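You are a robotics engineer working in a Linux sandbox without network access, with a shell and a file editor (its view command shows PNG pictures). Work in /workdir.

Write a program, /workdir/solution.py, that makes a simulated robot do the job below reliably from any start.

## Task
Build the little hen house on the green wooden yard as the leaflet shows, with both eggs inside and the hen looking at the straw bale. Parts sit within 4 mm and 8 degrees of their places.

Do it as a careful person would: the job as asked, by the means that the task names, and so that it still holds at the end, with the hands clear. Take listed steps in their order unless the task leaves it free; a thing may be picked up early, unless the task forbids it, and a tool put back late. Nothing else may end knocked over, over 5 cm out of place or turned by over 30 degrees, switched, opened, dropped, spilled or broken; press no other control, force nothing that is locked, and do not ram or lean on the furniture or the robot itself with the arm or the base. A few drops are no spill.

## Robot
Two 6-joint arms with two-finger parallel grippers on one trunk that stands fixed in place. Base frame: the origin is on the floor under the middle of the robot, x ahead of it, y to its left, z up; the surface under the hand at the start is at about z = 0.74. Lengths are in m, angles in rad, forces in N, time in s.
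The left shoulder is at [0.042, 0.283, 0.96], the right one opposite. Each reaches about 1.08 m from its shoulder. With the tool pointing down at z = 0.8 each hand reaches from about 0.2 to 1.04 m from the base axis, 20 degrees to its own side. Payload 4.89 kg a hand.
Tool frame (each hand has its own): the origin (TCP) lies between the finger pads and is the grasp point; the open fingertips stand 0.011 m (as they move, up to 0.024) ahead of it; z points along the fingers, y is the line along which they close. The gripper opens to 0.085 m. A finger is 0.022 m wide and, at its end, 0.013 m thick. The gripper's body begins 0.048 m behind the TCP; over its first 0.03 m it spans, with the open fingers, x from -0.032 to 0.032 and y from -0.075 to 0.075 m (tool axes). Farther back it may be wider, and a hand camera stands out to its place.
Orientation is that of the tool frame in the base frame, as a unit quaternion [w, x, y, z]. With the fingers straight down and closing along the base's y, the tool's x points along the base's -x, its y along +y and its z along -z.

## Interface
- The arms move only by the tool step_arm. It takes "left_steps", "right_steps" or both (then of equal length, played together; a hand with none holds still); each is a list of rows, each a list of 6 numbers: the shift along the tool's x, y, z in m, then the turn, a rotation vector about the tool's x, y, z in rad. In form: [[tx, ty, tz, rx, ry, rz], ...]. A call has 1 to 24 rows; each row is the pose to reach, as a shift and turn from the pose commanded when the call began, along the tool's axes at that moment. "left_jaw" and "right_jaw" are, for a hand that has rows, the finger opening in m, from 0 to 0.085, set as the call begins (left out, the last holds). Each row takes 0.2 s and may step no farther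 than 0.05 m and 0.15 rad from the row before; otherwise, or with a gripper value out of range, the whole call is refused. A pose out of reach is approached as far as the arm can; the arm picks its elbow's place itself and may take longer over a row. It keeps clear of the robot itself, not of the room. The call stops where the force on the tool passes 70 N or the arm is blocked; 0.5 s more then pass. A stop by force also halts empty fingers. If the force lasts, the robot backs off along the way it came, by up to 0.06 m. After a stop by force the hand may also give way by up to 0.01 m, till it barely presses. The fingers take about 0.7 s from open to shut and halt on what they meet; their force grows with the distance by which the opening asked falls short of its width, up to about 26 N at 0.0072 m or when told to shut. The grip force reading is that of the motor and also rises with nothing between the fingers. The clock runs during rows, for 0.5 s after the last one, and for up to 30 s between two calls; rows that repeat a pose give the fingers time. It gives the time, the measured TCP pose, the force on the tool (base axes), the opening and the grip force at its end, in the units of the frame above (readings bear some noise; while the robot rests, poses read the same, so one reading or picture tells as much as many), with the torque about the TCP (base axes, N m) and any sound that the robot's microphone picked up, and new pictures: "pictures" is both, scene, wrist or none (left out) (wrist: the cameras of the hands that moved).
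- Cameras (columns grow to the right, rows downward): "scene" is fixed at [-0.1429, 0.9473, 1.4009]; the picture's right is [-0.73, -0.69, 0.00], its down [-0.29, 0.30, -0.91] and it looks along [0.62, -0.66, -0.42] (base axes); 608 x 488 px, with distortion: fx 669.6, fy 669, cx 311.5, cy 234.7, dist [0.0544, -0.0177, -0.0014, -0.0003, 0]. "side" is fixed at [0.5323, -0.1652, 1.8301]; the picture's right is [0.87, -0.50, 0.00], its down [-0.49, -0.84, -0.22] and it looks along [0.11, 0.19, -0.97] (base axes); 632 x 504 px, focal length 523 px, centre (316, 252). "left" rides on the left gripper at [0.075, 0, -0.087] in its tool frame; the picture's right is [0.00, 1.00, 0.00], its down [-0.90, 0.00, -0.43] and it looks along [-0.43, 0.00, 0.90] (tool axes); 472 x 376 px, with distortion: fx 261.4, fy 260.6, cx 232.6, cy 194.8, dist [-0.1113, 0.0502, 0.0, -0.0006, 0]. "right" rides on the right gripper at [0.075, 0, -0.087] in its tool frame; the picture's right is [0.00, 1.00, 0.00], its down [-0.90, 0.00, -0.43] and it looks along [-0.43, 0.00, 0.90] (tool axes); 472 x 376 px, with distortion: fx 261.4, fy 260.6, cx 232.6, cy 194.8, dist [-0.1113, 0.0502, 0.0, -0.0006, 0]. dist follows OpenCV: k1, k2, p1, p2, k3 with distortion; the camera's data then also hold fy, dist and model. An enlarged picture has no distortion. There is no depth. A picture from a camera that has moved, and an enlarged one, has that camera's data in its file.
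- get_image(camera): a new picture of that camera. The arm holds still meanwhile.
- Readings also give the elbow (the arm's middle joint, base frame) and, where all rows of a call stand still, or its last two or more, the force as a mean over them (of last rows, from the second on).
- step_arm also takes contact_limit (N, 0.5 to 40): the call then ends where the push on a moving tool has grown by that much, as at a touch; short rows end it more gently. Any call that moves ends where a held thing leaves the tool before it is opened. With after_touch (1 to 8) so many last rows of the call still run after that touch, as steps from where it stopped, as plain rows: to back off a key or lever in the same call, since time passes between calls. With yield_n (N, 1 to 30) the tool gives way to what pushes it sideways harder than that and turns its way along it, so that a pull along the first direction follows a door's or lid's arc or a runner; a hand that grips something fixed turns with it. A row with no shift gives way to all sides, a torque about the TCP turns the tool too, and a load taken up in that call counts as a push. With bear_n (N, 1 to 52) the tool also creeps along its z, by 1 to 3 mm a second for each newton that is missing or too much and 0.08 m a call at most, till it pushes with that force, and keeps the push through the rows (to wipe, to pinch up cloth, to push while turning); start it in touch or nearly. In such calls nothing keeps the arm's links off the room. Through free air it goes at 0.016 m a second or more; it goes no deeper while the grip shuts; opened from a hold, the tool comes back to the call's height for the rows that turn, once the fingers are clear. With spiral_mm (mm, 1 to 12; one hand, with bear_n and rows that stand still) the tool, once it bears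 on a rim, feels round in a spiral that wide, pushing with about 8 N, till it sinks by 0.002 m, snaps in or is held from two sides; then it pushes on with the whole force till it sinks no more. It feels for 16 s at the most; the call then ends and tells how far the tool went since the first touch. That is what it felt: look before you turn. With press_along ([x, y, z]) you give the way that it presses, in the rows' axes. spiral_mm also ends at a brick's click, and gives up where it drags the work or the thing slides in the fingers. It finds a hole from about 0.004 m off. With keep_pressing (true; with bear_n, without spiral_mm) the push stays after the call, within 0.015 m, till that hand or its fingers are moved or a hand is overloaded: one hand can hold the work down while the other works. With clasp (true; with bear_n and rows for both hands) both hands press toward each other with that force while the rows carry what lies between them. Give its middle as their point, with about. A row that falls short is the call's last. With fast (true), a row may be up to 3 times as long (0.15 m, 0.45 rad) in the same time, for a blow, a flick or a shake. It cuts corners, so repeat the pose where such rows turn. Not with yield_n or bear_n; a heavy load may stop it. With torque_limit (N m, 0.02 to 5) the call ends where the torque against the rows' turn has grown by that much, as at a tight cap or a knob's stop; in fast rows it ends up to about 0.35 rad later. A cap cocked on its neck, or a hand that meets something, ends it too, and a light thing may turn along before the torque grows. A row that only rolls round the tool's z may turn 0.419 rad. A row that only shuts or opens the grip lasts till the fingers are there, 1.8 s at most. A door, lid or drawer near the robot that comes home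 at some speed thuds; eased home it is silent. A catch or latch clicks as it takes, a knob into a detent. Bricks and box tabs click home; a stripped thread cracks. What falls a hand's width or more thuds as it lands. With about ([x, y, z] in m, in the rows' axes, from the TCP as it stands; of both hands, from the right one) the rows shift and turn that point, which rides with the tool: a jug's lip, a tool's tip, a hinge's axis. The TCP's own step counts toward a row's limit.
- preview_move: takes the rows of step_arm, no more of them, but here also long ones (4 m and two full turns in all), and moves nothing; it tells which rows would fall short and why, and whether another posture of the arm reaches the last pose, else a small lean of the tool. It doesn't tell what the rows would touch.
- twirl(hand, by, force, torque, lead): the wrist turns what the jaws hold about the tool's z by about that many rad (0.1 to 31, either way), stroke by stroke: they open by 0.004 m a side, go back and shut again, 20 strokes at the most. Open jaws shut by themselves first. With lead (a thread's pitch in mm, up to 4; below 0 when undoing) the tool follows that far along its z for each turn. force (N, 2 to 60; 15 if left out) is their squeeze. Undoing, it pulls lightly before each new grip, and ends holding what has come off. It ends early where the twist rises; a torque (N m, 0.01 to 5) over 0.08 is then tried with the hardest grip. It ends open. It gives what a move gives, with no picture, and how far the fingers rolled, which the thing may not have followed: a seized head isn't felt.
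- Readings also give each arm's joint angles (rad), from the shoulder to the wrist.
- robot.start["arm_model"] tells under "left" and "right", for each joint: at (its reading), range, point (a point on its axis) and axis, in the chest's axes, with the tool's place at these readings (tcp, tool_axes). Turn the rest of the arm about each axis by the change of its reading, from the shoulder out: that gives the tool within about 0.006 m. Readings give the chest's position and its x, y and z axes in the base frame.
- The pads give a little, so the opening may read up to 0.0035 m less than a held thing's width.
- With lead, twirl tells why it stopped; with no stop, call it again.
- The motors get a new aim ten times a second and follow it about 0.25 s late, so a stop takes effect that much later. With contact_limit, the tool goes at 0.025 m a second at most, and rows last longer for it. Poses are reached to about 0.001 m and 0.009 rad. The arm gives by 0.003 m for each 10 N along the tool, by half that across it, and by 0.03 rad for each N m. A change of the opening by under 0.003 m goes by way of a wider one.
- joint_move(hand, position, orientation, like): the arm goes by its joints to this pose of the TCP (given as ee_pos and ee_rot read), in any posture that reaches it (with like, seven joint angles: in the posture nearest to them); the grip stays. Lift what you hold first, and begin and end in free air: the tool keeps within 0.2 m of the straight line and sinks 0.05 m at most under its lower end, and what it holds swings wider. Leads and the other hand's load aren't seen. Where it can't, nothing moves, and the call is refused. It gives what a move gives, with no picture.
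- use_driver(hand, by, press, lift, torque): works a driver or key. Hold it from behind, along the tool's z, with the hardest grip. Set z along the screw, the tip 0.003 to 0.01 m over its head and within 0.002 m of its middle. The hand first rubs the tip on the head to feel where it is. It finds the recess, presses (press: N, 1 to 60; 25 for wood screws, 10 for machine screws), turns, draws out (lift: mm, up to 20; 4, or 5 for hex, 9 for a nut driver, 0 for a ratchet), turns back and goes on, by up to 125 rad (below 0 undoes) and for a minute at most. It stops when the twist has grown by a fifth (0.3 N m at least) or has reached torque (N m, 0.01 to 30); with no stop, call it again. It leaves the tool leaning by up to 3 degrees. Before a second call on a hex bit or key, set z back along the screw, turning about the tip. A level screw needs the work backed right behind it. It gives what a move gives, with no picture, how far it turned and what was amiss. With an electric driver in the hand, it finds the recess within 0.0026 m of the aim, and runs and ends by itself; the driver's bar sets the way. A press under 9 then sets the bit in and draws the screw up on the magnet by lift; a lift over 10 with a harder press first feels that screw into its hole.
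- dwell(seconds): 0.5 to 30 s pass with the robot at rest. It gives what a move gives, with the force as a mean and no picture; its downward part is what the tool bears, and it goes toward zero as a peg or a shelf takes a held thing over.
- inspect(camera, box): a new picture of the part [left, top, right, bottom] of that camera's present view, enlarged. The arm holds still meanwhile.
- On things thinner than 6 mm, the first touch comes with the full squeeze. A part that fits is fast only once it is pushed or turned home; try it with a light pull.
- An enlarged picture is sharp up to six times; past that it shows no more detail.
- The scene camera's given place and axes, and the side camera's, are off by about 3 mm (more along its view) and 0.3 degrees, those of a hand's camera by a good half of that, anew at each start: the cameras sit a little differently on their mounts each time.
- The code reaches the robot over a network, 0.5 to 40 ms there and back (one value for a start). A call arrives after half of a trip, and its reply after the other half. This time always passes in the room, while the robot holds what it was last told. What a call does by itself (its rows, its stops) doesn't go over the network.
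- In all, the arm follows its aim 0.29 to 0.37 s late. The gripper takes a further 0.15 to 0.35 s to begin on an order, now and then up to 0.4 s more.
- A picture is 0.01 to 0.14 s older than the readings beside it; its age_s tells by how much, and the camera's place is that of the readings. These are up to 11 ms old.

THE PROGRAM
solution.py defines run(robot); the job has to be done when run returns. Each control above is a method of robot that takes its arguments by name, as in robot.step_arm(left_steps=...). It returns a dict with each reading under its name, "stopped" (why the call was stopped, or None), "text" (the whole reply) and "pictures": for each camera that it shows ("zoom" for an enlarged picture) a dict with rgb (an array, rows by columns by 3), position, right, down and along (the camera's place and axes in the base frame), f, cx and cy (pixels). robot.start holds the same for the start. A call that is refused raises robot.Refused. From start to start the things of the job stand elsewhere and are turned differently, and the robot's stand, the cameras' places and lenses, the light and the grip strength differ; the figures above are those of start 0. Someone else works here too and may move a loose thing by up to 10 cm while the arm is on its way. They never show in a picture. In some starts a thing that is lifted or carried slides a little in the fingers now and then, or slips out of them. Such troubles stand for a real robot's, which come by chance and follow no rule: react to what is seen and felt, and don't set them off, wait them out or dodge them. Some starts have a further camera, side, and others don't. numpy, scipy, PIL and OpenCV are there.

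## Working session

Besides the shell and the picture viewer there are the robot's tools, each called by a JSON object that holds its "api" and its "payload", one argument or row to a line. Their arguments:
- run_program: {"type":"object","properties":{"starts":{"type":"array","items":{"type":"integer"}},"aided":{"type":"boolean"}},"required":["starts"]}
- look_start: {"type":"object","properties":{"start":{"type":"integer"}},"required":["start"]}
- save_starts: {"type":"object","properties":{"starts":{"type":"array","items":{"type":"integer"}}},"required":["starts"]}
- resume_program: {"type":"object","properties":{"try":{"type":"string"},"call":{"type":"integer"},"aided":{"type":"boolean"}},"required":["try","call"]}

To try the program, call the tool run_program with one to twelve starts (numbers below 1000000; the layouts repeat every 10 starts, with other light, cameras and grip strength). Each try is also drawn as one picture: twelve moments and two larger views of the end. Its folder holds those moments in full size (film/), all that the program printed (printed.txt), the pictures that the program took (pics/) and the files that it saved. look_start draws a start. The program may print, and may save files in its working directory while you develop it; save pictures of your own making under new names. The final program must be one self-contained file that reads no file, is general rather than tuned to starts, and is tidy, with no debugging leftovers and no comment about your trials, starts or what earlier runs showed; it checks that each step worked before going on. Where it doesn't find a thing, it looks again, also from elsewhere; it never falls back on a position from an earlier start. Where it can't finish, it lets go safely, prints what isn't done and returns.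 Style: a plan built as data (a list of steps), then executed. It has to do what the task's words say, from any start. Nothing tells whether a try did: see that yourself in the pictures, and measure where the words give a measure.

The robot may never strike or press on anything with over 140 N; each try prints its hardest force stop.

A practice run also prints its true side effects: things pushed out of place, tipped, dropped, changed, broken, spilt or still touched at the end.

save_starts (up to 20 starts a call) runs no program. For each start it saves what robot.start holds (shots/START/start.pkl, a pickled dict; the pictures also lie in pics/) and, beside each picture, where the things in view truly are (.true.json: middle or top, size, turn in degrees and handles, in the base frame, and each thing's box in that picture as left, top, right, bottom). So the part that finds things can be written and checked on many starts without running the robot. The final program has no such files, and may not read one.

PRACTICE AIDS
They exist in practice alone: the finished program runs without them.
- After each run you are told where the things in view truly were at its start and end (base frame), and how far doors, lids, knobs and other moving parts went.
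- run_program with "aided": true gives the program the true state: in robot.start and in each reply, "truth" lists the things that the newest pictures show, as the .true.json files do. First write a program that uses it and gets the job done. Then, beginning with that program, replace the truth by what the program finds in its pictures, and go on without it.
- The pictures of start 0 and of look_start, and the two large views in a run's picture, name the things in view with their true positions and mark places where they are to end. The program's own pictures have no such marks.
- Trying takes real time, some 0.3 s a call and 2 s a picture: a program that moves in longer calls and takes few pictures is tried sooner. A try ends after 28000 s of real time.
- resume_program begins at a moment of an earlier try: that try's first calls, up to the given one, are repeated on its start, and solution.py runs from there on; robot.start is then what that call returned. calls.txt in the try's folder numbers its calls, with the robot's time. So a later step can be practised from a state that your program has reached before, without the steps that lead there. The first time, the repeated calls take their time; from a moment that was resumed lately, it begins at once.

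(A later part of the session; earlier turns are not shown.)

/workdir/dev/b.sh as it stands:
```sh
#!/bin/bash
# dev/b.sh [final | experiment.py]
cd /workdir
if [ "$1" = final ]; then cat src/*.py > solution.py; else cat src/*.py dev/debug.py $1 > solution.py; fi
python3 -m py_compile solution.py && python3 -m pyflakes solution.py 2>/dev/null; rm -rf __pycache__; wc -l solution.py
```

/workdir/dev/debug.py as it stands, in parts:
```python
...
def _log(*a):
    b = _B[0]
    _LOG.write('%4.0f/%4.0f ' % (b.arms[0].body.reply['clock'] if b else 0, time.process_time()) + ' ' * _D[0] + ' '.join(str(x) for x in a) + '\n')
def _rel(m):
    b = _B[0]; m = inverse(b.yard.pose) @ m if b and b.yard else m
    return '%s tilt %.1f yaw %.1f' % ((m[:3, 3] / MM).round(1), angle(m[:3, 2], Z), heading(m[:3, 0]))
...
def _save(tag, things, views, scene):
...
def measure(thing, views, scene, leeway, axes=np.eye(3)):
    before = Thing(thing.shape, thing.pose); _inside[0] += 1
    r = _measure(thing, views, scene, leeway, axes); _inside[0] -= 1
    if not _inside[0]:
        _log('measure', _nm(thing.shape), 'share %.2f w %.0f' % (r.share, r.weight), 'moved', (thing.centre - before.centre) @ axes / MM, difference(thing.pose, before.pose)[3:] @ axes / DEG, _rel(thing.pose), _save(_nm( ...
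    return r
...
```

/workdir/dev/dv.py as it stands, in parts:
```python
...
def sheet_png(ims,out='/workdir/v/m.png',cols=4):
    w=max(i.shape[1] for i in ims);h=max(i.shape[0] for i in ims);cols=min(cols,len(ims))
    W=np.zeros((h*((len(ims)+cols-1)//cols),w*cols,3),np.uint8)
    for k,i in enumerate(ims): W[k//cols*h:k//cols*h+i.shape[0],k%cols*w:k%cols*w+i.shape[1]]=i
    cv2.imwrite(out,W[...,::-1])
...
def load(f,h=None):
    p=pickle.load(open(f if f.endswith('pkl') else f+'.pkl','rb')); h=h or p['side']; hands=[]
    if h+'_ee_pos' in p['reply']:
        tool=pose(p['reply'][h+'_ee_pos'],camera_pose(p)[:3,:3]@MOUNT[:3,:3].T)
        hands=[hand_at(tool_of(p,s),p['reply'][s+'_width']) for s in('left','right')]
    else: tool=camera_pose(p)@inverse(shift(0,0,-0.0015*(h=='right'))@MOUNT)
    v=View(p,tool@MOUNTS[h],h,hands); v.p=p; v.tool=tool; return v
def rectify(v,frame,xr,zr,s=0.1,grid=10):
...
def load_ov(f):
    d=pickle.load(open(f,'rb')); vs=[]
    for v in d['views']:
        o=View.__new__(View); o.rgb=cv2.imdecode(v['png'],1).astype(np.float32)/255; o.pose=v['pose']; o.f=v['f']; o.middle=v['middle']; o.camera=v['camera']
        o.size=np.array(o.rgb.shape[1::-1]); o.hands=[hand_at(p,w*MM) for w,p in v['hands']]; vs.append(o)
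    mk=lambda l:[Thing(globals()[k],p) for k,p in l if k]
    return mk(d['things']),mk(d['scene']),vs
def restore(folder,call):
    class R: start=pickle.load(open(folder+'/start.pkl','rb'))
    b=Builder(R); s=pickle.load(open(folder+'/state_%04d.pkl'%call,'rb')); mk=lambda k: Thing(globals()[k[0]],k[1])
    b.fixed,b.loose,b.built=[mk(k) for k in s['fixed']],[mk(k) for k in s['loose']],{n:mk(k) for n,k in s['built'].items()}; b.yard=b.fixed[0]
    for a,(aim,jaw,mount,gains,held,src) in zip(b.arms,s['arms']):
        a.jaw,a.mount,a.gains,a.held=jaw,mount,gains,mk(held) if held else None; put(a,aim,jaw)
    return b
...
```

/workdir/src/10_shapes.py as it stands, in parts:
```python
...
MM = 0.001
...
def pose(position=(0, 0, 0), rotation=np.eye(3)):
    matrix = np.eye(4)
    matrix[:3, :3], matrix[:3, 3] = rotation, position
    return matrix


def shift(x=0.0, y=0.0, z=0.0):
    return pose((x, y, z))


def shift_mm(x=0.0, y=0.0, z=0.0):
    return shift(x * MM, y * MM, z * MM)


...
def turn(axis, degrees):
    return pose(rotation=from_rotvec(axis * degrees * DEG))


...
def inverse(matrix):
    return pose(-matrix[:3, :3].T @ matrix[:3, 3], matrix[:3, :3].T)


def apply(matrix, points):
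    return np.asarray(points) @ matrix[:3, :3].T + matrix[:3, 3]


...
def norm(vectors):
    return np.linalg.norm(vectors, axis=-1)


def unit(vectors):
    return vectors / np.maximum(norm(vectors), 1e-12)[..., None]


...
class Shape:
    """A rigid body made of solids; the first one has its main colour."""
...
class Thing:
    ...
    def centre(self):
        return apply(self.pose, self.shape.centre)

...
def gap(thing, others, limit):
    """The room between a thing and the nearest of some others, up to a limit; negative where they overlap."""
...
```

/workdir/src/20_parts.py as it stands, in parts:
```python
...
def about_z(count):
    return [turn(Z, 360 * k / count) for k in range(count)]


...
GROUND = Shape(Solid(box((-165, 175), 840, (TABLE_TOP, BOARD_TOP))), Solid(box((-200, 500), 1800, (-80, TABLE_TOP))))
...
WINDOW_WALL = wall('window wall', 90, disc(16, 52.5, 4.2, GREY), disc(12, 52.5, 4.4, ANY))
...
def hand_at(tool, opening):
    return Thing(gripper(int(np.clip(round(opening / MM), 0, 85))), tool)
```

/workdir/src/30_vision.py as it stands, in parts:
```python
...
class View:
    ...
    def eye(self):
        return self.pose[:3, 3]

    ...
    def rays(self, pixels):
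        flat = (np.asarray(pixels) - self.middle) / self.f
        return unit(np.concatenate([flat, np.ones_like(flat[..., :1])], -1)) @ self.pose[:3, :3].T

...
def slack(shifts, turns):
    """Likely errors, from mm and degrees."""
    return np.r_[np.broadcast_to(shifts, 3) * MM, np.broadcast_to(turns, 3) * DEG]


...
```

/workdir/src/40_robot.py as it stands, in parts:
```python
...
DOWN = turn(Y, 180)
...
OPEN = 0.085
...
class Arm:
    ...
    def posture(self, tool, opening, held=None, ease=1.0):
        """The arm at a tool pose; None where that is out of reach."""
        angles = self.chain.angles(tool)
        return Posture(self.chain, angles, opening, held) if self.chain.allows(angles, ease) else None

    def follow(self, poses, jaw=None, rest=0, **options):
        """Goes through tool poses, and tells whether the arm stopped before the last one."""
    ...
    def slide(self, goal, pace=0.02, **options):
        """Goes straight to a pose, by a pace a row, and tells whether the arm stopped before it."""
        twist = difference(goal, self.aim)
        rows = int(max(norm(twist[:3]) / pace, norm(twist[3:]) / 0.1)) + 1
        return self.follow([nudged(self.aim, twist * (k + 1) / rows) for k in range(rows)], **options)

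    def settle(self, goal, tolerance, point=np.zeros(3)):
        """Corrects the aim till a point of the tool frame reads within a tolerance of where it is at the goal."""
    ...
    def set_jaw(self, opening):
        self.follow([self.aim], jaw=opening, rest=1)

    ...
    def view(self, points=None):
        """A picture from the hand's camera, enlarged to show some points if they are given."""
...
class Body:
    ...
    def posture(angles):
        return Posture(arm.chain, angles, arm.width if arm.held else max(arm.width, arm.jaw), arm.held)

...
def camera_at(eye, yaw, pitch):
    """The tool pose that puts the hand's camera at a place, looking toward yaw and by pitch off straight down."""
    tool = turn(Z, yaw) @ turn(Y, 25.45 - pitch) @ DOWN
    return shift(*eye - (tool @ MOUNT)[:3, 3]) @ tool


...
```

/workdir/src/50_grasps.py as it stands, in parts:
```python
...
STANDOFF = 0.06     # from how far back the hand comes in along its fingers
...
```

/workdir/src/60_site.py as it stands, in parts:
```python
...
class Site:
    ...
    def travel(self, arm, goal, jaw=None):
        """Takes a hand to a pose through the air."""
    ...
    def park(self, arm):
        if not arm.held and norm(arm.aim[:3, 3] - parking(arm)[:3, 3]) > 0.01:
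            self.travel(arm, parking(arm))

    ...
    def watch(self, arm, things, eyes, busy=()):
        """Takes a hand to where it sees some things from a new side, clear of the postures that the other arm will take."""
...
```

View /workdir/v/m.png

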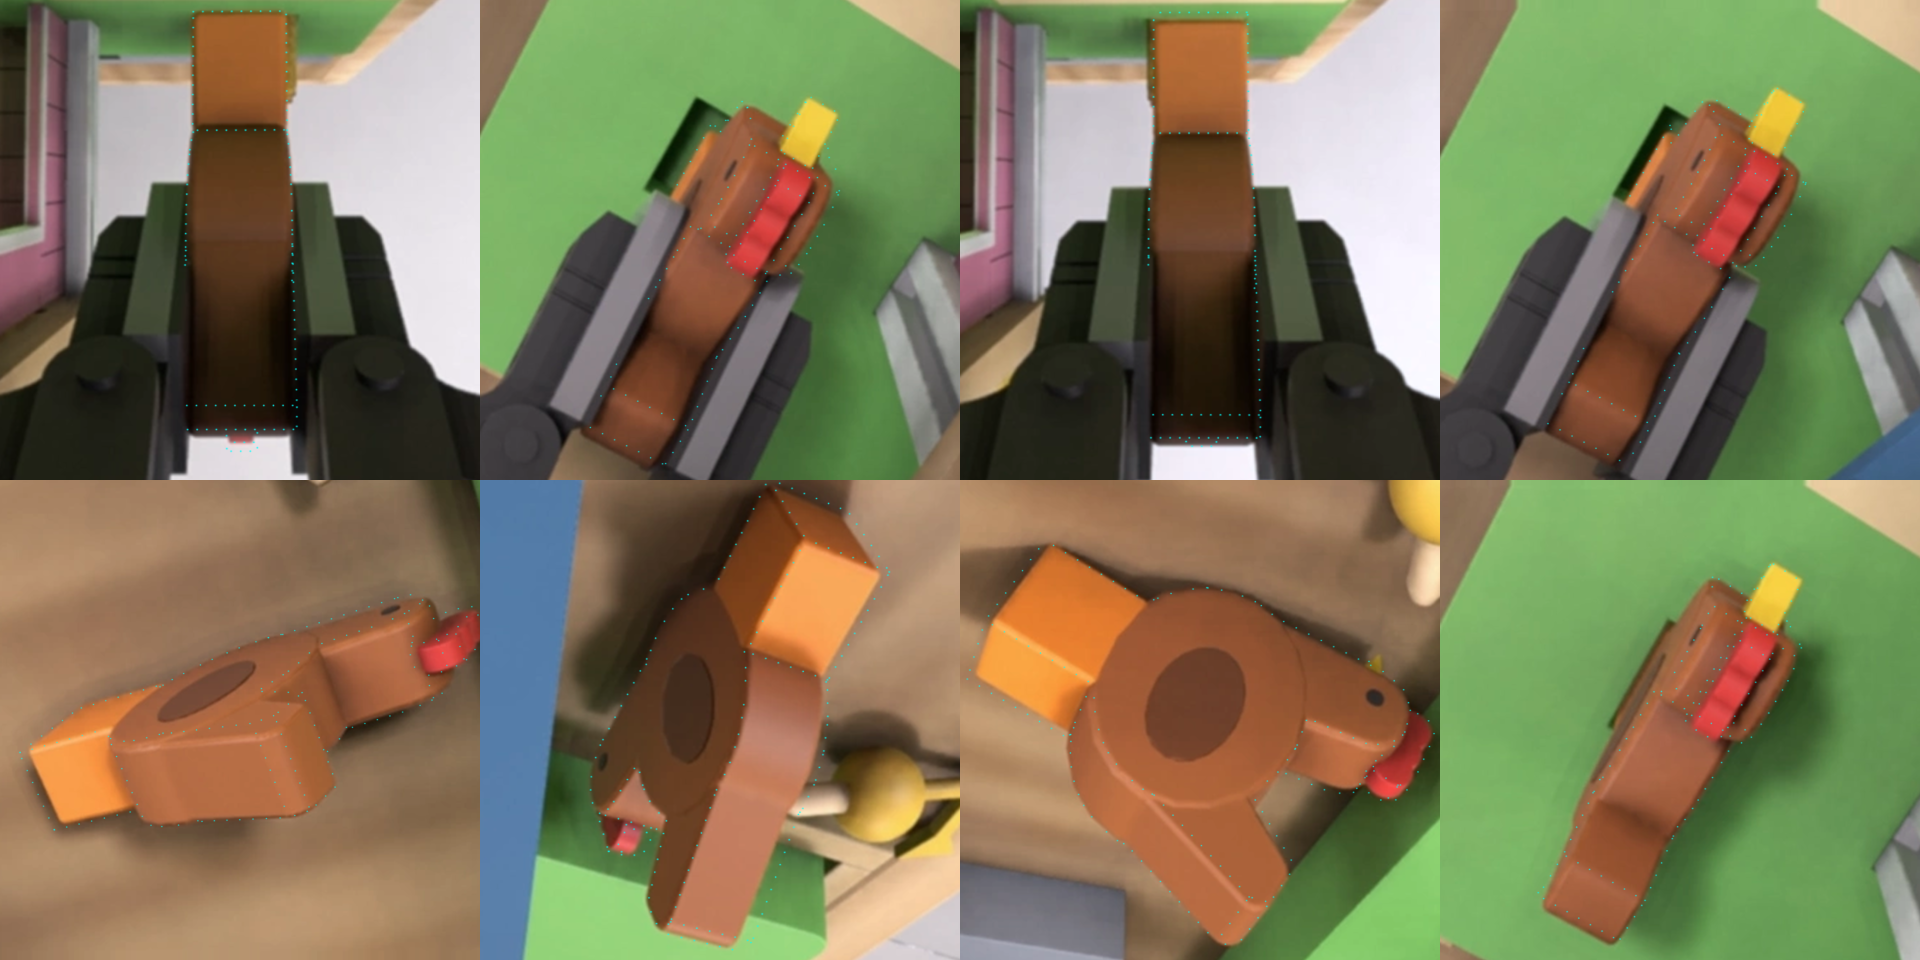

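```bash
cd /workdir; cat > /tmp/a.py <<'E'
exec(open('/workdir/dev/dv.py').read())
import re
for run in ['41','44','46','48','50']:
    D='runs/013_start'+run; L=open(D+'/log.txt').read().split('\n')
    for i,l in enumerate(L):
        m=re.search(r'======== (\w+ wall) call (\d+)',l)
        if not m or 'pick_up' not in L[i+1] or 'measure' not in L[i+2]: continue
        b=restore(D,int(m[2])); f=D+'/'+L[i+2].split()[-1]+'.pkl'; th,sc,vs=load_ov(f); t=th[0]
        hand=[h for h in vs[0].hands if norm(h.centre-t.centre)<0.25][0]
        tool=hand.pose@shift(z=STANDOFF); h=hand_at(tool,0.011)
        others=[o for o in sc if norm(o.centre-t.centre)>0.01]
        print(run,m[1],'CONTACT' if 'CONTACT' in L[i+3] else 'ok     ',[round(gap(Thing(Shape(*h.shape.solids[k:k+2]),tool),others,0.02)/MM,1) for k in range(0,8,2)],'own',[round(gap(Thing(Shape(*h.shape.solids[k:k+2]),tool),[t],0.02)/MM,1) for k in range(0,8,2)], L[i+1].split('tip')[1][:16])
E
python3 /tmp/a.py
```

```text
41 back wall ok      [20.0, np.float64(4.1), 20.0, np.float64(14.9)] own [np.float64(2.9), np.float64(3.9), np.float64(5.5), 20.0]  [ 0.  0. 39.] l
41 back wall ok      [np.float64(4.3), 20.0, 20.0, 20.0] own [np.float64(2.1), 20.0, 20.0, 20.0]  [-7.  0. 14.] l
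41 left wall ok      [20.0, np.float64(3.0), 20.0, np.float64(14.4)] own [np.float64(1.9), np.float64(2.9), np.float64(4.4), 20.0]  [ 1.  0. 39.] l
41 right wall ok      [20.0, np.float64(5.4), 20.0, 20.0] own [np.float64(2.8), np.float64(4.2), np.float64(5.8), 20.0]  [ 0.  0. 34.] l
41 front wall ok      [20.0, 20.0, 20.0, 20.0] own [np.float64(2.1), np.float64(18.0), 20.0, 20.0]  [ 0.  0. 56.] l
41 front wall ok      [20.0, 20.0, 20.0, 20.0] own [np.float64(3.1), np.float64(18.1), 20.0, 20.0]  [ 0.  0. 56.] l
44 back wall ok      [20.0, np.float64(7.7), 20.0, 20.0] own [np.float64(3.0), np.float64(4.0), np.float64(7.8), 20.0]  [ 0.  0. 34.] l
44 left wall ok      [np.float64(17.0), np.float64(3.7), 20.0, np.float64(19.5)] own [np.float64(3.2), np.float64(4.4), np.float64(5.8), 20.0]  [ 0.  0. 34.] l
44 back wall ok      [20.0, 20.0, 20.0, 20.0] own [np.float64(-0.5), 20.0, 20.0, 20.0]  [14.  0. 69.] l
44 back wall ok      [np.float64(17.9), np.float64(1.5), np.float64(18.5), 20.0] own [np.float64(2.6), np.float64(3.5), np.float64(4.9), 20.0]  [ 0.  0. 34.] l
46 back wall ok      [20.0, np.float64(4.7), 20.0, np.float64(16.4)] own [np.float64(2.5), np.float64(3.4), np.float64(4.9), 20.0]  [ 0.  0. 34.] l
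46 left wall CONTACT [np.float64(18.2), np.float64(5.0), 20.0, np.float64(14.4)] own [np.float64(0.0), np.float64(1.0), np.float64(2.2), 20.0]  [ 0.  0. 34.] l
46 left wall ok      [20.0, np.float64(6.8), np.float64(18.7), np.float64(17.1)] own [np.float64(3.0), np.float64(5.3), np.float64(11.7), 20.0]  [ 0.  0. 42.] l
46 right wall ok      [20.0, np.float64(6.0), 20.0, 20.0] own [np.float64(2.0), np.float64(3.2), np.float64(4.7), 20.0]  [ 0.  0. 34.] l
46 front wall ok      [20.0, 20.0, 20.0, 20.0] own [np.float64(1.8), np.float64(18.0), 20.0, 20.0]  [ 0.  0. 56.] l
48 back wall ok      [np.float64(17.3), np.float64(2.6), np.float64(19.6), np.float64(12.8)] own [np.float64(2.3), np.float64(3.6), np.float64(5.2), 20.0]  [ 0.  0. 34.] l
48 left wall ok      [np.float64(17.7), np.float64(3.1), 20.0, np.float64(12.7)] own [np.float64(2.6), np.float64(3.7), np.float64(5.0), 20.0]  [ 0.  0. 34.] l
48 right wall CONTACT [np.float64(18.7), np.float64(4.5), 20.0, 20.0] own [np.float64(2.0), np.float64(3.5), np.float64(5.0), 20.0]  [ 0.  0. 34.] l
48 right wall CONTACT [np.float64(18.5), np.float64(4.3), 20.0, 20.0] own [np.float64(2.9), np.float64(4.1), np.float64(5.6), 20.0]  [ 0.  0. 34.] l
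48 right wall CONTACT [np.float64(19.5), np.float64(6.0), 20.0, 20.0] own [np.float64(1.5), np.float64(2.6), np.float64(4.1), 20.0]  [ 0.  0. 34.] l
48 right wall CONTACT [np.float64(19.5), np.float64(4.9), np.float64(19.7), 20.0] own [np.float64(2.3), np.float64(3.7), np.float64(5.3), 20.0]  [ 0.  0. 34.] l
48 right wall CONTACT [np.float64(19.4), np.float64(6.1), 20.0, 20.0] own [np.float64(1.8), np.float64(2.9), np.float64(4.4), 20.0]  [ 0.  0. 34.] l
48 right wall ok      [20.0, np.float64(5.7), 20.0, 20.0] own [np.float64(2.8), np.float64(3.9), np.float64(5.5), 20.0]  [ 0.  0. 34.] l
48 front wall ok      [20.0, 20.0, 20.0, 20.0] own [np.float64(1.5), np.float64(13.4), np.float64(19.5), 20.0]  [ 0.  0. 50.] l
50 back wall ok      [20.0, np.float64(3.4), 20.0, np.float64(16.1)] own [np.float64(3.2), np.float64(4.3), np.float64(5.8), 20.0]  [ 0.  0. 34.] l
50 left wall ok      [20.0, np.float64(5.0), 20.0, np.float64(16.1)] own [np.float64(0.6), np.float64(1.6), np.float64(3.0), 20.0]  [ 0.  0. 34.] l
50 right wall ok      [20.0, np.float64(5.2), 20.0, 20.0] own [np.float64(3.1), np.float64(4.4), np.float64(5.9), 20.0]  [ 0.  0. 34.] l
50 front wall ok      [20.0, 20.0, 20.0, 20.0] own [np.float64(-0.2), np.float64(16.9), 20.0, 20.0]  [ 0.  0. 56.] l
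```

```bash
cd /workdir; ls runs/013_start48/state_* | head -3; cat > dev/e4.py <<'E'
def _load_state(b, f):
    s = pickle.load(open(f, 'rb')); mk = lambda k: Thing(globals()[k[0]], k[1])
    b.fixed, b.loose, b.built = [mk(k) for k in s['fixed']], [mk(k) for k in s['loose']], {n: mk(k) for n, k in s['built'].items()}; b.yard = b.fixed[0]
    for a, (aim, jaw, mount, gains, held, src) in zip(b.arms, s['arms']): a.mount, a.gains = mount, gains
def EXPERIMENT(b):
    import glob
    _load_state(b, sorted(glob.glob('/workdir/runs/013_start48/state_*'))[0])
    left, arm = b.arms
    thing = min((t for t in b.loose if t.shape is WINDOW_WALL), key=lambda t: t.centre[1])
    tool = lambda: min((thing.pose @ tw @ shift_mm(z=34 + 24.5) @ DOWN for tw in about_z(2)), key=lambda m: m[0, 0])
    b.park(left); b.travel(arm, tool() @ shift(z=-STANDOFF), 0.011)
    measure(thing, [arm.view(thing.corners)], b.scene, slack((2, 2, 0.7), (1.2, 1.2, 3)))
    _log('watch', b.watch(left, [thing], [], [arm.now, arm.posture(tool(), 0.011)]))
    for rep in range(4):
        arm.settle(tool() @ shift(z=-STANDOFF), 1.2 * MM)
        stopped = arm.slide(arm.aim @ shift(z=STANDOFF), pace=0.004, contact_limit=4)
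        _log(stopped, _rel(arm.tool), arm.body.reply['text'].replace('\n', ' | ')[-400:])
        if stopped:
            for k in range(4):
                arm.slide(arm.aim @ shift(z=0.001), rest=2); r = arm.body.reply
                _log(_rel(arm.tool), r['right_ft_force'], r['right_ft_torque'])
            pts = np.vstack([thing.corners, arm.tool[:3, 3] + 0.04 * Z])
            _save('contact', [thing, hand_at(arm.tool, arm.width)], [arm.view(pts), left.view(pts)], b.scene)
        arm.slide(arm.aim @ shift(z=-STANDOFF), pace=0.008, rest=2)
    b.finish = lambda: None
E
dev/b.sh dev/e4.py
```

```text
runs/013_start48/state_0117.pkl
runs/013_start48/state_0148.pkl
runs/013_start48/state_0177.pkl
1988 solution.py
```

{"api": "run_program", "payload": {
  "starts": [48]
}}

```text
start 48: the program ran to its end; ended at 45 s after 15 calls; force stops 0; side effects: none; picture: runs/014_start48/film.png
truly, at the start (base frame, m): grooved post middle [0.61, 0.102, 0.805], turned -90.0 degrees; grooved post middle [0.685, 0.102, 0.805], turned -90.0 degrees; grooved post middle [0.76, 0.102, 0.805], turned -90.0 degrees; grooved post middle [0.835, 0.102, 0.805], turned -90.0 degrees; plain wall middle [0.808, -0.334, 0.791], turned 0.0 degrees; window wall middle [0.808, -0.378, 0.791], turned 0.0 degrees; doorway wall middle [0.808, -0.422, 0.791], turned 0.0 degrees; window wall middle [0.808, -0.466, 0.791], turned 0.0 degrees; ceiling frame middle [0.638, 0.245, 0.753], turned -90.0 degrees; roof gable middle [0.808, -0.245, 0.786], turned 0.0 degrees; roof gable middle [0.808, -0.289, 0.786], turned 0.0 degrees; hen house roof middle [0.864, 0.274, 0.789], turned -70.0 degrees; weather vane middle [0.832, -0.179, 0.756], turned -75.0 degrees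; nesting block middle [0.932, -0.151, 0.75], turned -78.0 degrees; wooden egg middle [0.68, -0.365, 0.776], turned -90.0 degrees; wooden egg middle [0.608, -0.365, 0.776], turned -90.0 degrees
truly, at the end (base frame, m): grooved post middle [0.61, 0.102, 0.805], turned -90.0 degrees; grooved post middle [0.685, 0.102, 0.805], turned -90.0 degrees; grooved post middle [0.76, 0.102, 0.805], turned -90.0 degrees; grooved post middle [0.835, 0.102, 0.805], turned -90.0 degrees; plain wall middle [0.808, -0.334, 0.791], turned 0.0 degrees; window wall middle [0.808, -0.378, 0.791], turned 0.0 degrees; doorway wall middle [0.808, -0.419, 0.791], turned 0.0 degrees; window wall middle [0.808, -0.466, 0.791], turned 0.0 degrees; ceiling frame middle [0.638, 0.245, 0.753], turned -90.0 degrees; roof gable middle [0.808, -0.245, 0.786], turned 0.0 degrees; roof gable middle [0.808, -0.289, 0.786], turned 0.0 degrees; hen house roof middle [0.864, 0.274, 0.789], turned -70.0 degrees; weather vane middle [0.832, -0.179, 0.756], turned -75.0 degrees; nesting block middle [0.932, -0.151, 0.75], turned -78.0 degrees; wooden egg middle [0.68, -0.365, 0.776], turned -90.0 degrees; wooden egg middle [0.608, -0.365, 0.776], turned -90.0 degrees
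```

```bash
cd /workdir; cut -c1-420 runs/014_start48/log.txt | head -30; ls runs/014_start48/ov
```

```text
   8/   2 measure window wall share 0.83 w 126 moved [0.08 0.15 0.  ] [0.04 0.63 0.01] [  83.  -389.7  -22. ] tilt 2.4 yaw 0.0 ov/001_window_wall
  16/   2 watch True
  21/   2 False [  82.7 -392.3   36.3] tilt 177.4 yaw -179.8 ft_force: [-0.1, -0.2, -0.1] | right_ft_torque: [-0.06, 0.0, 0.0] | right_width: 0.0115 | right_grip_force: 0.1 | right_joint angles: [-0.257, 0.798, 0.0, 1.318, 2.096, 1.531, -0.258] | right_elbow: [0.3564, -0.489, 1.2562] | right joints allow a turn about the tool's z of: [3.316, -2.793] | chest position: [0.0001, -0.0001, 0.9601] | chest axes: [[1.0, 0.0
  29/   2 False [  83.7 -391.3   36.3] tilt 177.4 yaw -179.8 ft_force: [0.0, 0.3, -0.3] | right_ft_torque: [-0.01, 0.0, 0.02] | right_width: 0.0115 | right_grip_force: 0.0 | right_joint angles: [-0.255, 0.799, 0.0, 1.314, 2.094, 1.531, -0.257] | right_elbow: [0.3584, -0.4891, 1.2568] | right joints allow a turn about the tool's z of: [3.316, -2.793] | chest position: [0.0001, -0.0001, 0.9601] | chest axes: [[1.0, 0.0
  36/   2 False [  83.3 -391.5   37.1] tilt 177.4 yaw -179.8 ft_force: [-0.2, -0.4, 0.0] | right_ft_torque: [0.0, -0.04, 0.0] | right_width: 0.0115 | right_grip_force: 0.0 | right_joint angles: [-0.255, 0.798, 0.0, 1.316, 2.094, 1.531, -0.257] | right_elbow: [0.3581, -0.4894, 1.2593] | right joints allow a turn about the tool's z of: [3.316, -2.793] | chest position: [0.0001, -0.0001, 0.9601] | chest axes: [[1.0, 0.0
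  42/   2 False [  83.8 -391.4   37. ] tilt 177.4 yaw -179.8 ft_force: [-0.6, 0.6, 0.4] | right_ft_torque: [0.01, 0.01, 0.05] | right_width: 0.0115 | right_grip_force: 0.0 | right_joint angles: [-0.255, 0.799, 0.0, 1.312, 2.094, 1.531, -0.257] | right_elbow: [0.3572, -0.4886, 1.2555] | right joints allow a turn about the tool's z of: [3.316, -2.793] | chest position: [0.0001, -0.0001, 0.9601] | chest axes: [[1.0, 0.0
  45/   2 yard [724.87 -74.94 773.86] real 69 calls 15
001_window_wall.jpg
001_window_wall.pkl
```

```bash
cd /workdir; cat > dev/e5.py <<'E'
def EXPERIMENT(b):
    left, arm = b.arms
    b.fixed = [Thing(GROUND, shift(0.725, 0.025, 0.7737))]
    b.park(left)
    tool = shift(0.62, -0.12, 1.02) @ turn(Z, 90) @ DOWN
    for roll, name in ((0, 'a'), (90, 'c')):
        t = tool @ turn(Z, roll); b.travel(arm, t, 0.011)
        if not roll: b.travel(left, camera_at(np.array([0.62, 0.17, 1.09]), -90, 88), OPEN)
        for w in (11, 25, 51, 85) if not roll else (11,):
            arm.set_jaw(w * MM); arm.follow([arm.aim] * 3)
            h = hand_at(arm.tool, arm.width)
            _log(w, arm.width, _save('g%s%d' % (name, w), [h], [left.view(h.corners)], []))
    b.finish = lambda: None
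E
dev/b.sh dev/e5.py
```

```text
1976 solution.py
```

{"api": "run_program", "payload": {
  "starts": [48]
}}

```text
start 48: the program ran to its end; ended at 30 s after 19 calls; force stops 0; side effects: none; picture: runs/015_start48/film.png
truly, at the start (base frame, m): grooved post middle [0.61, 0.102, 0.805], turned -90.0 degrees; grooved post middle [0.685, 0.102, 0.805], turned -90.0 degrees; grooved post middle [0.76, 0.102, 0.805], turned -90.0 degrees; grooved post middle [0.835, 0.102, 0.805], turned -90.0 degrees; plain wall middle [0.808, -0.334, 0.791], turned 0.0 degrees; window wall middle [0.808, -0.378, 0.791], turned 0.0 degrees; doorway wall middle [0.808, -0.422, 0.791], turned 0.0 degrees; window wall middle [0.808, -0.466, 0.791], turned 0.0 degrees; ceiling frame middle [0.638, 0.245, 0.753], turned -90.0 degrees; roof gable middle [0.808, -0.245, 0.786], turned 0.0 degrees; roof gable middle [0.808, -0.289, 0.786], turned 0.0 degrees; hen house roof middle [0.864, 0.274, 0.789], turned -70.0 degrees; weather vane middle [0.832, -0.179, 0.756], turned -75.0 degrees; nesting block middle [0.932, -0.151, 0.75], turned -78.0 degrees; wooden egg middle [0.68, -0.365, 0.776], turned -90.0 degrees; wooden egg middle [0.608, -0.365, 0.776], turned -90.0 degrees
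truly, at the end (base frame, m): grooved post middle [0.61, 0.102, 0.805], turned -90.0 degrees; grooved post middle [0.685, 0.102, 0.805], turned -90.0 degrees; grooved post middle [0.76, 0.102, 0.805], turned -90.0 degrees; grooved post middle [0.835, 0.102, 0.805], turned -90.0 degrees; plain wall middle [0.808, -0.334, 0.791], turned 0.0 degrees; window wall middle [0.808, -0.378, 0.791], turned 0.0 degrees; doorway wall middle [0.808, -0.422, 0.791], turned 0.0 degrees; window wall middle [0.808, -0.466, 0.791], turned 0.0 degrees; ceiling frame middle [0.638, 0.245, 0.753], turned -90.0 degrees; roof gable middle [0.808, -0.245, 0.786], turned 0.0 degrees; roof gable middle [0.808, -0.289, 0.786], turned 0.0 degrees; hen house roof middle [0.864, 0.274, 0.789], turned -70.0 degrees; weather vane middle [0.832, -0.179, 0.756], turned -75.0 degrees; nesting block middle [0.932, -0.151, 0.75], turned -78.0 degrees; wooden egg middle [0.68, -0.365, 0.776], turned -90.0 degrees; wooden egg middle [0.608, -0.365, 0.776], turned -90.0 degrees
```

```bash
cd /workdir; cat runs/015_start48/log.txt | cut -c1-100; cat > /tmp/a.py <<'E'
exec(open('/workdir/dev/dv.py').read())
ims=[]
for f in sorted(glob.glob('runs/015_start48/ov/*.pkl')):
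    d=pickle.load(open(f,'rb')); th,sc,vs=load_ov(f); v=vs[0]; h=v.hands[1]; side='gc' in f
    if 'ga51' in f: continue
    fr=h.pose@(np.eye(4) if side else turn(Z,90))
    s=0.4; xr=(-105,105); zr=(-175,35)
    im=rectify(v,fr,xr,zr,s=s,grid=20)
    for so in h.shape.solids:
        for e in so.edges:
            P=apply(h.pose,e); rays=unit(P-v.eye); o=apply(inverse(fr),v.eye); r=rays@fr[:3,:3]; q=(o+r*(-o[1]/r[:,1])[:,None])/MM
            p=[(int((a[0]-xr[0])/s*8),int((zr[1]-a[2])/s*8)) for a in q]; cv2.line(im,p[0],p[1],(255,0,0),1,cv2.LINE_AA,3)
    ims.append(im)
sheet_png(ims,cols=2)
E
python3 /tmp/a.py
```

```text
  15/   1 11 0.0111 ov/001_ga11
  18/   2 25 0.0243 ov/002_ga25
  21/   2 51 0.0509 ov/003_ga51
  24/   2 85 0.0854 ov/004_ga85
  30/   2 11 0.011 ov/005_gc11
  30/   2 yard None real 52 calls 19
```

View /workdir/v/m.png

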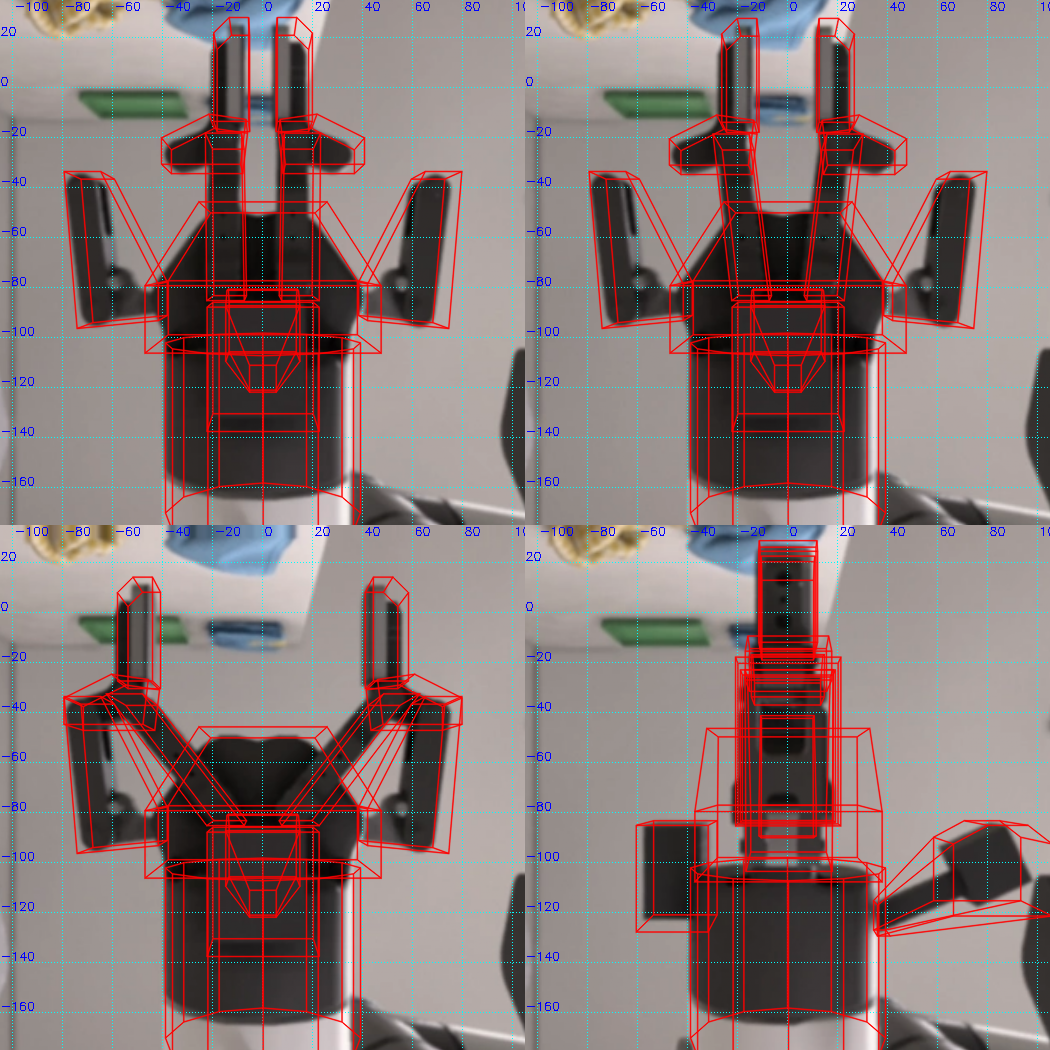

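```bash
cd /workdir; grep -h -B4 -A1 "left the tool" runs/013_start41/log.txt | grep -v "like\|TEXT" | sed 's/  */ /g' | cut -c1-170; grep -h -B3 -A1 "move.*70 N\|move.*passed\|move.*force on the tool\|blocked" runs/013_start48/log.txt | grep -v "like" | sed 's/  */ /g' | cut -c1-220 | head; grep -c . runs/013_start48/calls.txt; grep -h "measure.*moved" runs/013_start*/log.txt | grep -B0 -A0 "xxxx"; for s in 41 42 44 46 48 50; do echo -n "$s: "; grep -v "like\|  fit" runs/013_start$s/log.txt | grep -A1 "pick_up -> " | grep measure | python3 -c "
import sys,re,numpy as np
for l in sys.stdin:
    m=re.search(r'measure (.*) share.*moved \[(.*?)\] \[(.*?)\]',l); a,b=[np.linalg.norm(np.array(x.split(),float)) for x in m.groups()[1:]]
    print('%s %.1f/%.1f'%(m[1][:4],a,b),end=', ')
print()"; done
```

```text
 779/ 186 pick_up right cost 80(17) w 4 tip [ 0. 0. 39.] lean 15>7 cam 179
 793/ 186 measure plain wall share 0.78 w 127 moved [-0.11 0.39 0.19] [0.49 0.46 0.01] [ 83.2 -257.5 -21.6] tilt 2.5 yaw -0.1 ov/058_plain_wall
 805/ 186 move r {'contact_limit': 20} tip [ 83.4 -257.6 78.8] tilt 2.4 yaw -0.3 F [0.4, 0.2, -0.3] w 4.0 
 805/ 186 pick_up -> width 4.0
 808/ 186 move r {} tip [ 89.6 -161.7 125.4] tilt 2.8 yaw 33.8 F [-0.2, -0.6, -0.6] w 0.0 the held thing left the tool; the commanded pose is now the measured one
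 808/ 186 TROUBLE the right arm was stopped on its way
--
1246/ 285 measure window wall share 0.76 w 285 moved [-0.18 -0.44 -0.29] [-0.11 -0.1 0.22] [ 0.6 -60.1 -0.4] tilt 0.5 yaw -0.2 ov/091_window_wall
1246/ 285 build ======== front wall call 527
1246/ 288 pick_up right cost 74(23) w 4 tip [ 0. 0. 56.] lean 2>90 cam 180
1256/ 288 measure doorway wall share 0.59 w 85 moved [-0.07 -0.59 -0.14] [ 2.34 0.1 -0.04] [ 83.5 -344.8 -21.6] tilt 4.8 yaw -0.0 ov/092_doorway_wall
1268/ 288 move r {'contact_limit': 20} tip [ 83.3 -344.3 39.3] tilt 5.0 yaw 0.0 F [0.2, 0.6, -0.1] w 0.1 the held thing left the tool; the commanded pose is now the measu
1268/ 288 TROUBLE the doorway wall didn't come up freely
2474/ 560 survey -> [('LEAFLET', '[256. -81.1 -27.5] tilt 0.0 yaw -0.9'), ('POST_RACK', '[ -2.9 177.3 -25.1] tilt 0.0 yaw 0.0'), ('WALL_RACK', '[ 83.2 -279.8 -25.2] tilt 0.0 yaw -0.0'), ('TRAY', '[ -80.6 -336. -25. ] til
2474/ 560 build ======== nest call 1013
2474/ 560 put_aside 
2494/ 560 move r {'contact_limit': 3} tip [ -63.1 -193.6 42.6] tilt 100.7 yaw -74.6 F [-3.1, 2.4, 6.7] w 17.5 the force on the tool passed its limit at 77 N (the readings are from after the stop); the commanded pose is n
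2499/ 560 TROUBLE the nest has to go in first
1947
41: nest 0.5/0.7, egg 0.4/1.3, egg 0.6/3.0, post 0.7/0.4, post 1.7/0.4, post 0.5/0.2, post 0.6/0.2, 42: nest 0.1/1.2, egg 0.9/0.9, egg 1.0/0.9, post 0.7/0.8, post 0.6/0.4, post 0.6/0.6, post 0.6/0.3, plai 0.9/0.6, wind 0.6/0.6, wind 0.5/0.5, door 0.4/0.4, ceil 0.7/0.3, 
44: nest 1.0/1.2, egg 1.0/2.3, egg 0.9/2.0, post 0.4/0.7, post 1.1/0.3, post 1.4/0.2, post 1.1/0.5, plai 1.1/0.2, wind 0.9/0.1, plai 0.9/0.3, 
46: nest 0.5/1.1, egg 0.6/0.9, egg 0.7/4.2, post 0.7/0.6, post 1.5/0.4, post 0.5/0.1, post 1.1/0.4, plai 0.3/0.3, wind 1.7/0.5, wind 0.6/0.7, door 1.3/0.7, ceil 0.4/0.2, gabl 0.9/0.4, gabl 0.6/0.6, roof 0.9/0.4, stra 1.1/1.3, hen 0.9/2.7, 
48: nest 0.8/0.7, egg 0.8/1.3, egg 1.4/3.6, post 2.4/0.6, post 0.4/0.6, post 0.4/0.4, post 1.4/0.3, plai 0.4/0.3, wind 0.3/0.5, wind 0.6/0.6, door 0.7/0.4, ceil 0.9/0.3, gabl 0.8/0.3, gabl 1.0/0.2, roof 1.0/0.4, stra 3.0/1.7, hen 0.7/1.7, 
50: nest 1.0/0.5, egg 0.3/1.3, egg 0.8/3.7, post 1.8/1.3, post 1.2/0.6, post 1.0/0.2, post 1.0/0.3, plai 0.4/0.4, wind 0.6/0.5, wind 1.1/0.3, door 0.6/0.4, ceil 1.0/0.1, gabl 0.6/0.2, gabl 0.5/0.2, roof 1.7/0.5, stra 0.5/4.1, Traceback (most recent call last):
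  File "<string>", line 4, in <module>
    m=re.search(r'measure (.*) share.*moved \[(.*?)\] \[(.*?)\]',l); a,b=[np.linalg.norm(np.array(x.split(),float)) for x in m.groups()[1:]]
                                                                                                                             ^^^^^^^^
AttributeError: 'NoneType' object has no attribute 'groups'
Traceback (most recent call last):
  File "<string>", line 4, in <module>
    m=re.search(r'measure (.*) share.*moved \[(.*?)\] \[(.*?)\]',l); a,b=[np.linalg.norm(np.array(x.split(),float)) for x in m.groups()[1:]]
                                                                                                                             ^^^^^^^^
AttributeError: 'NoneType' object has no attribute 'groups'
```

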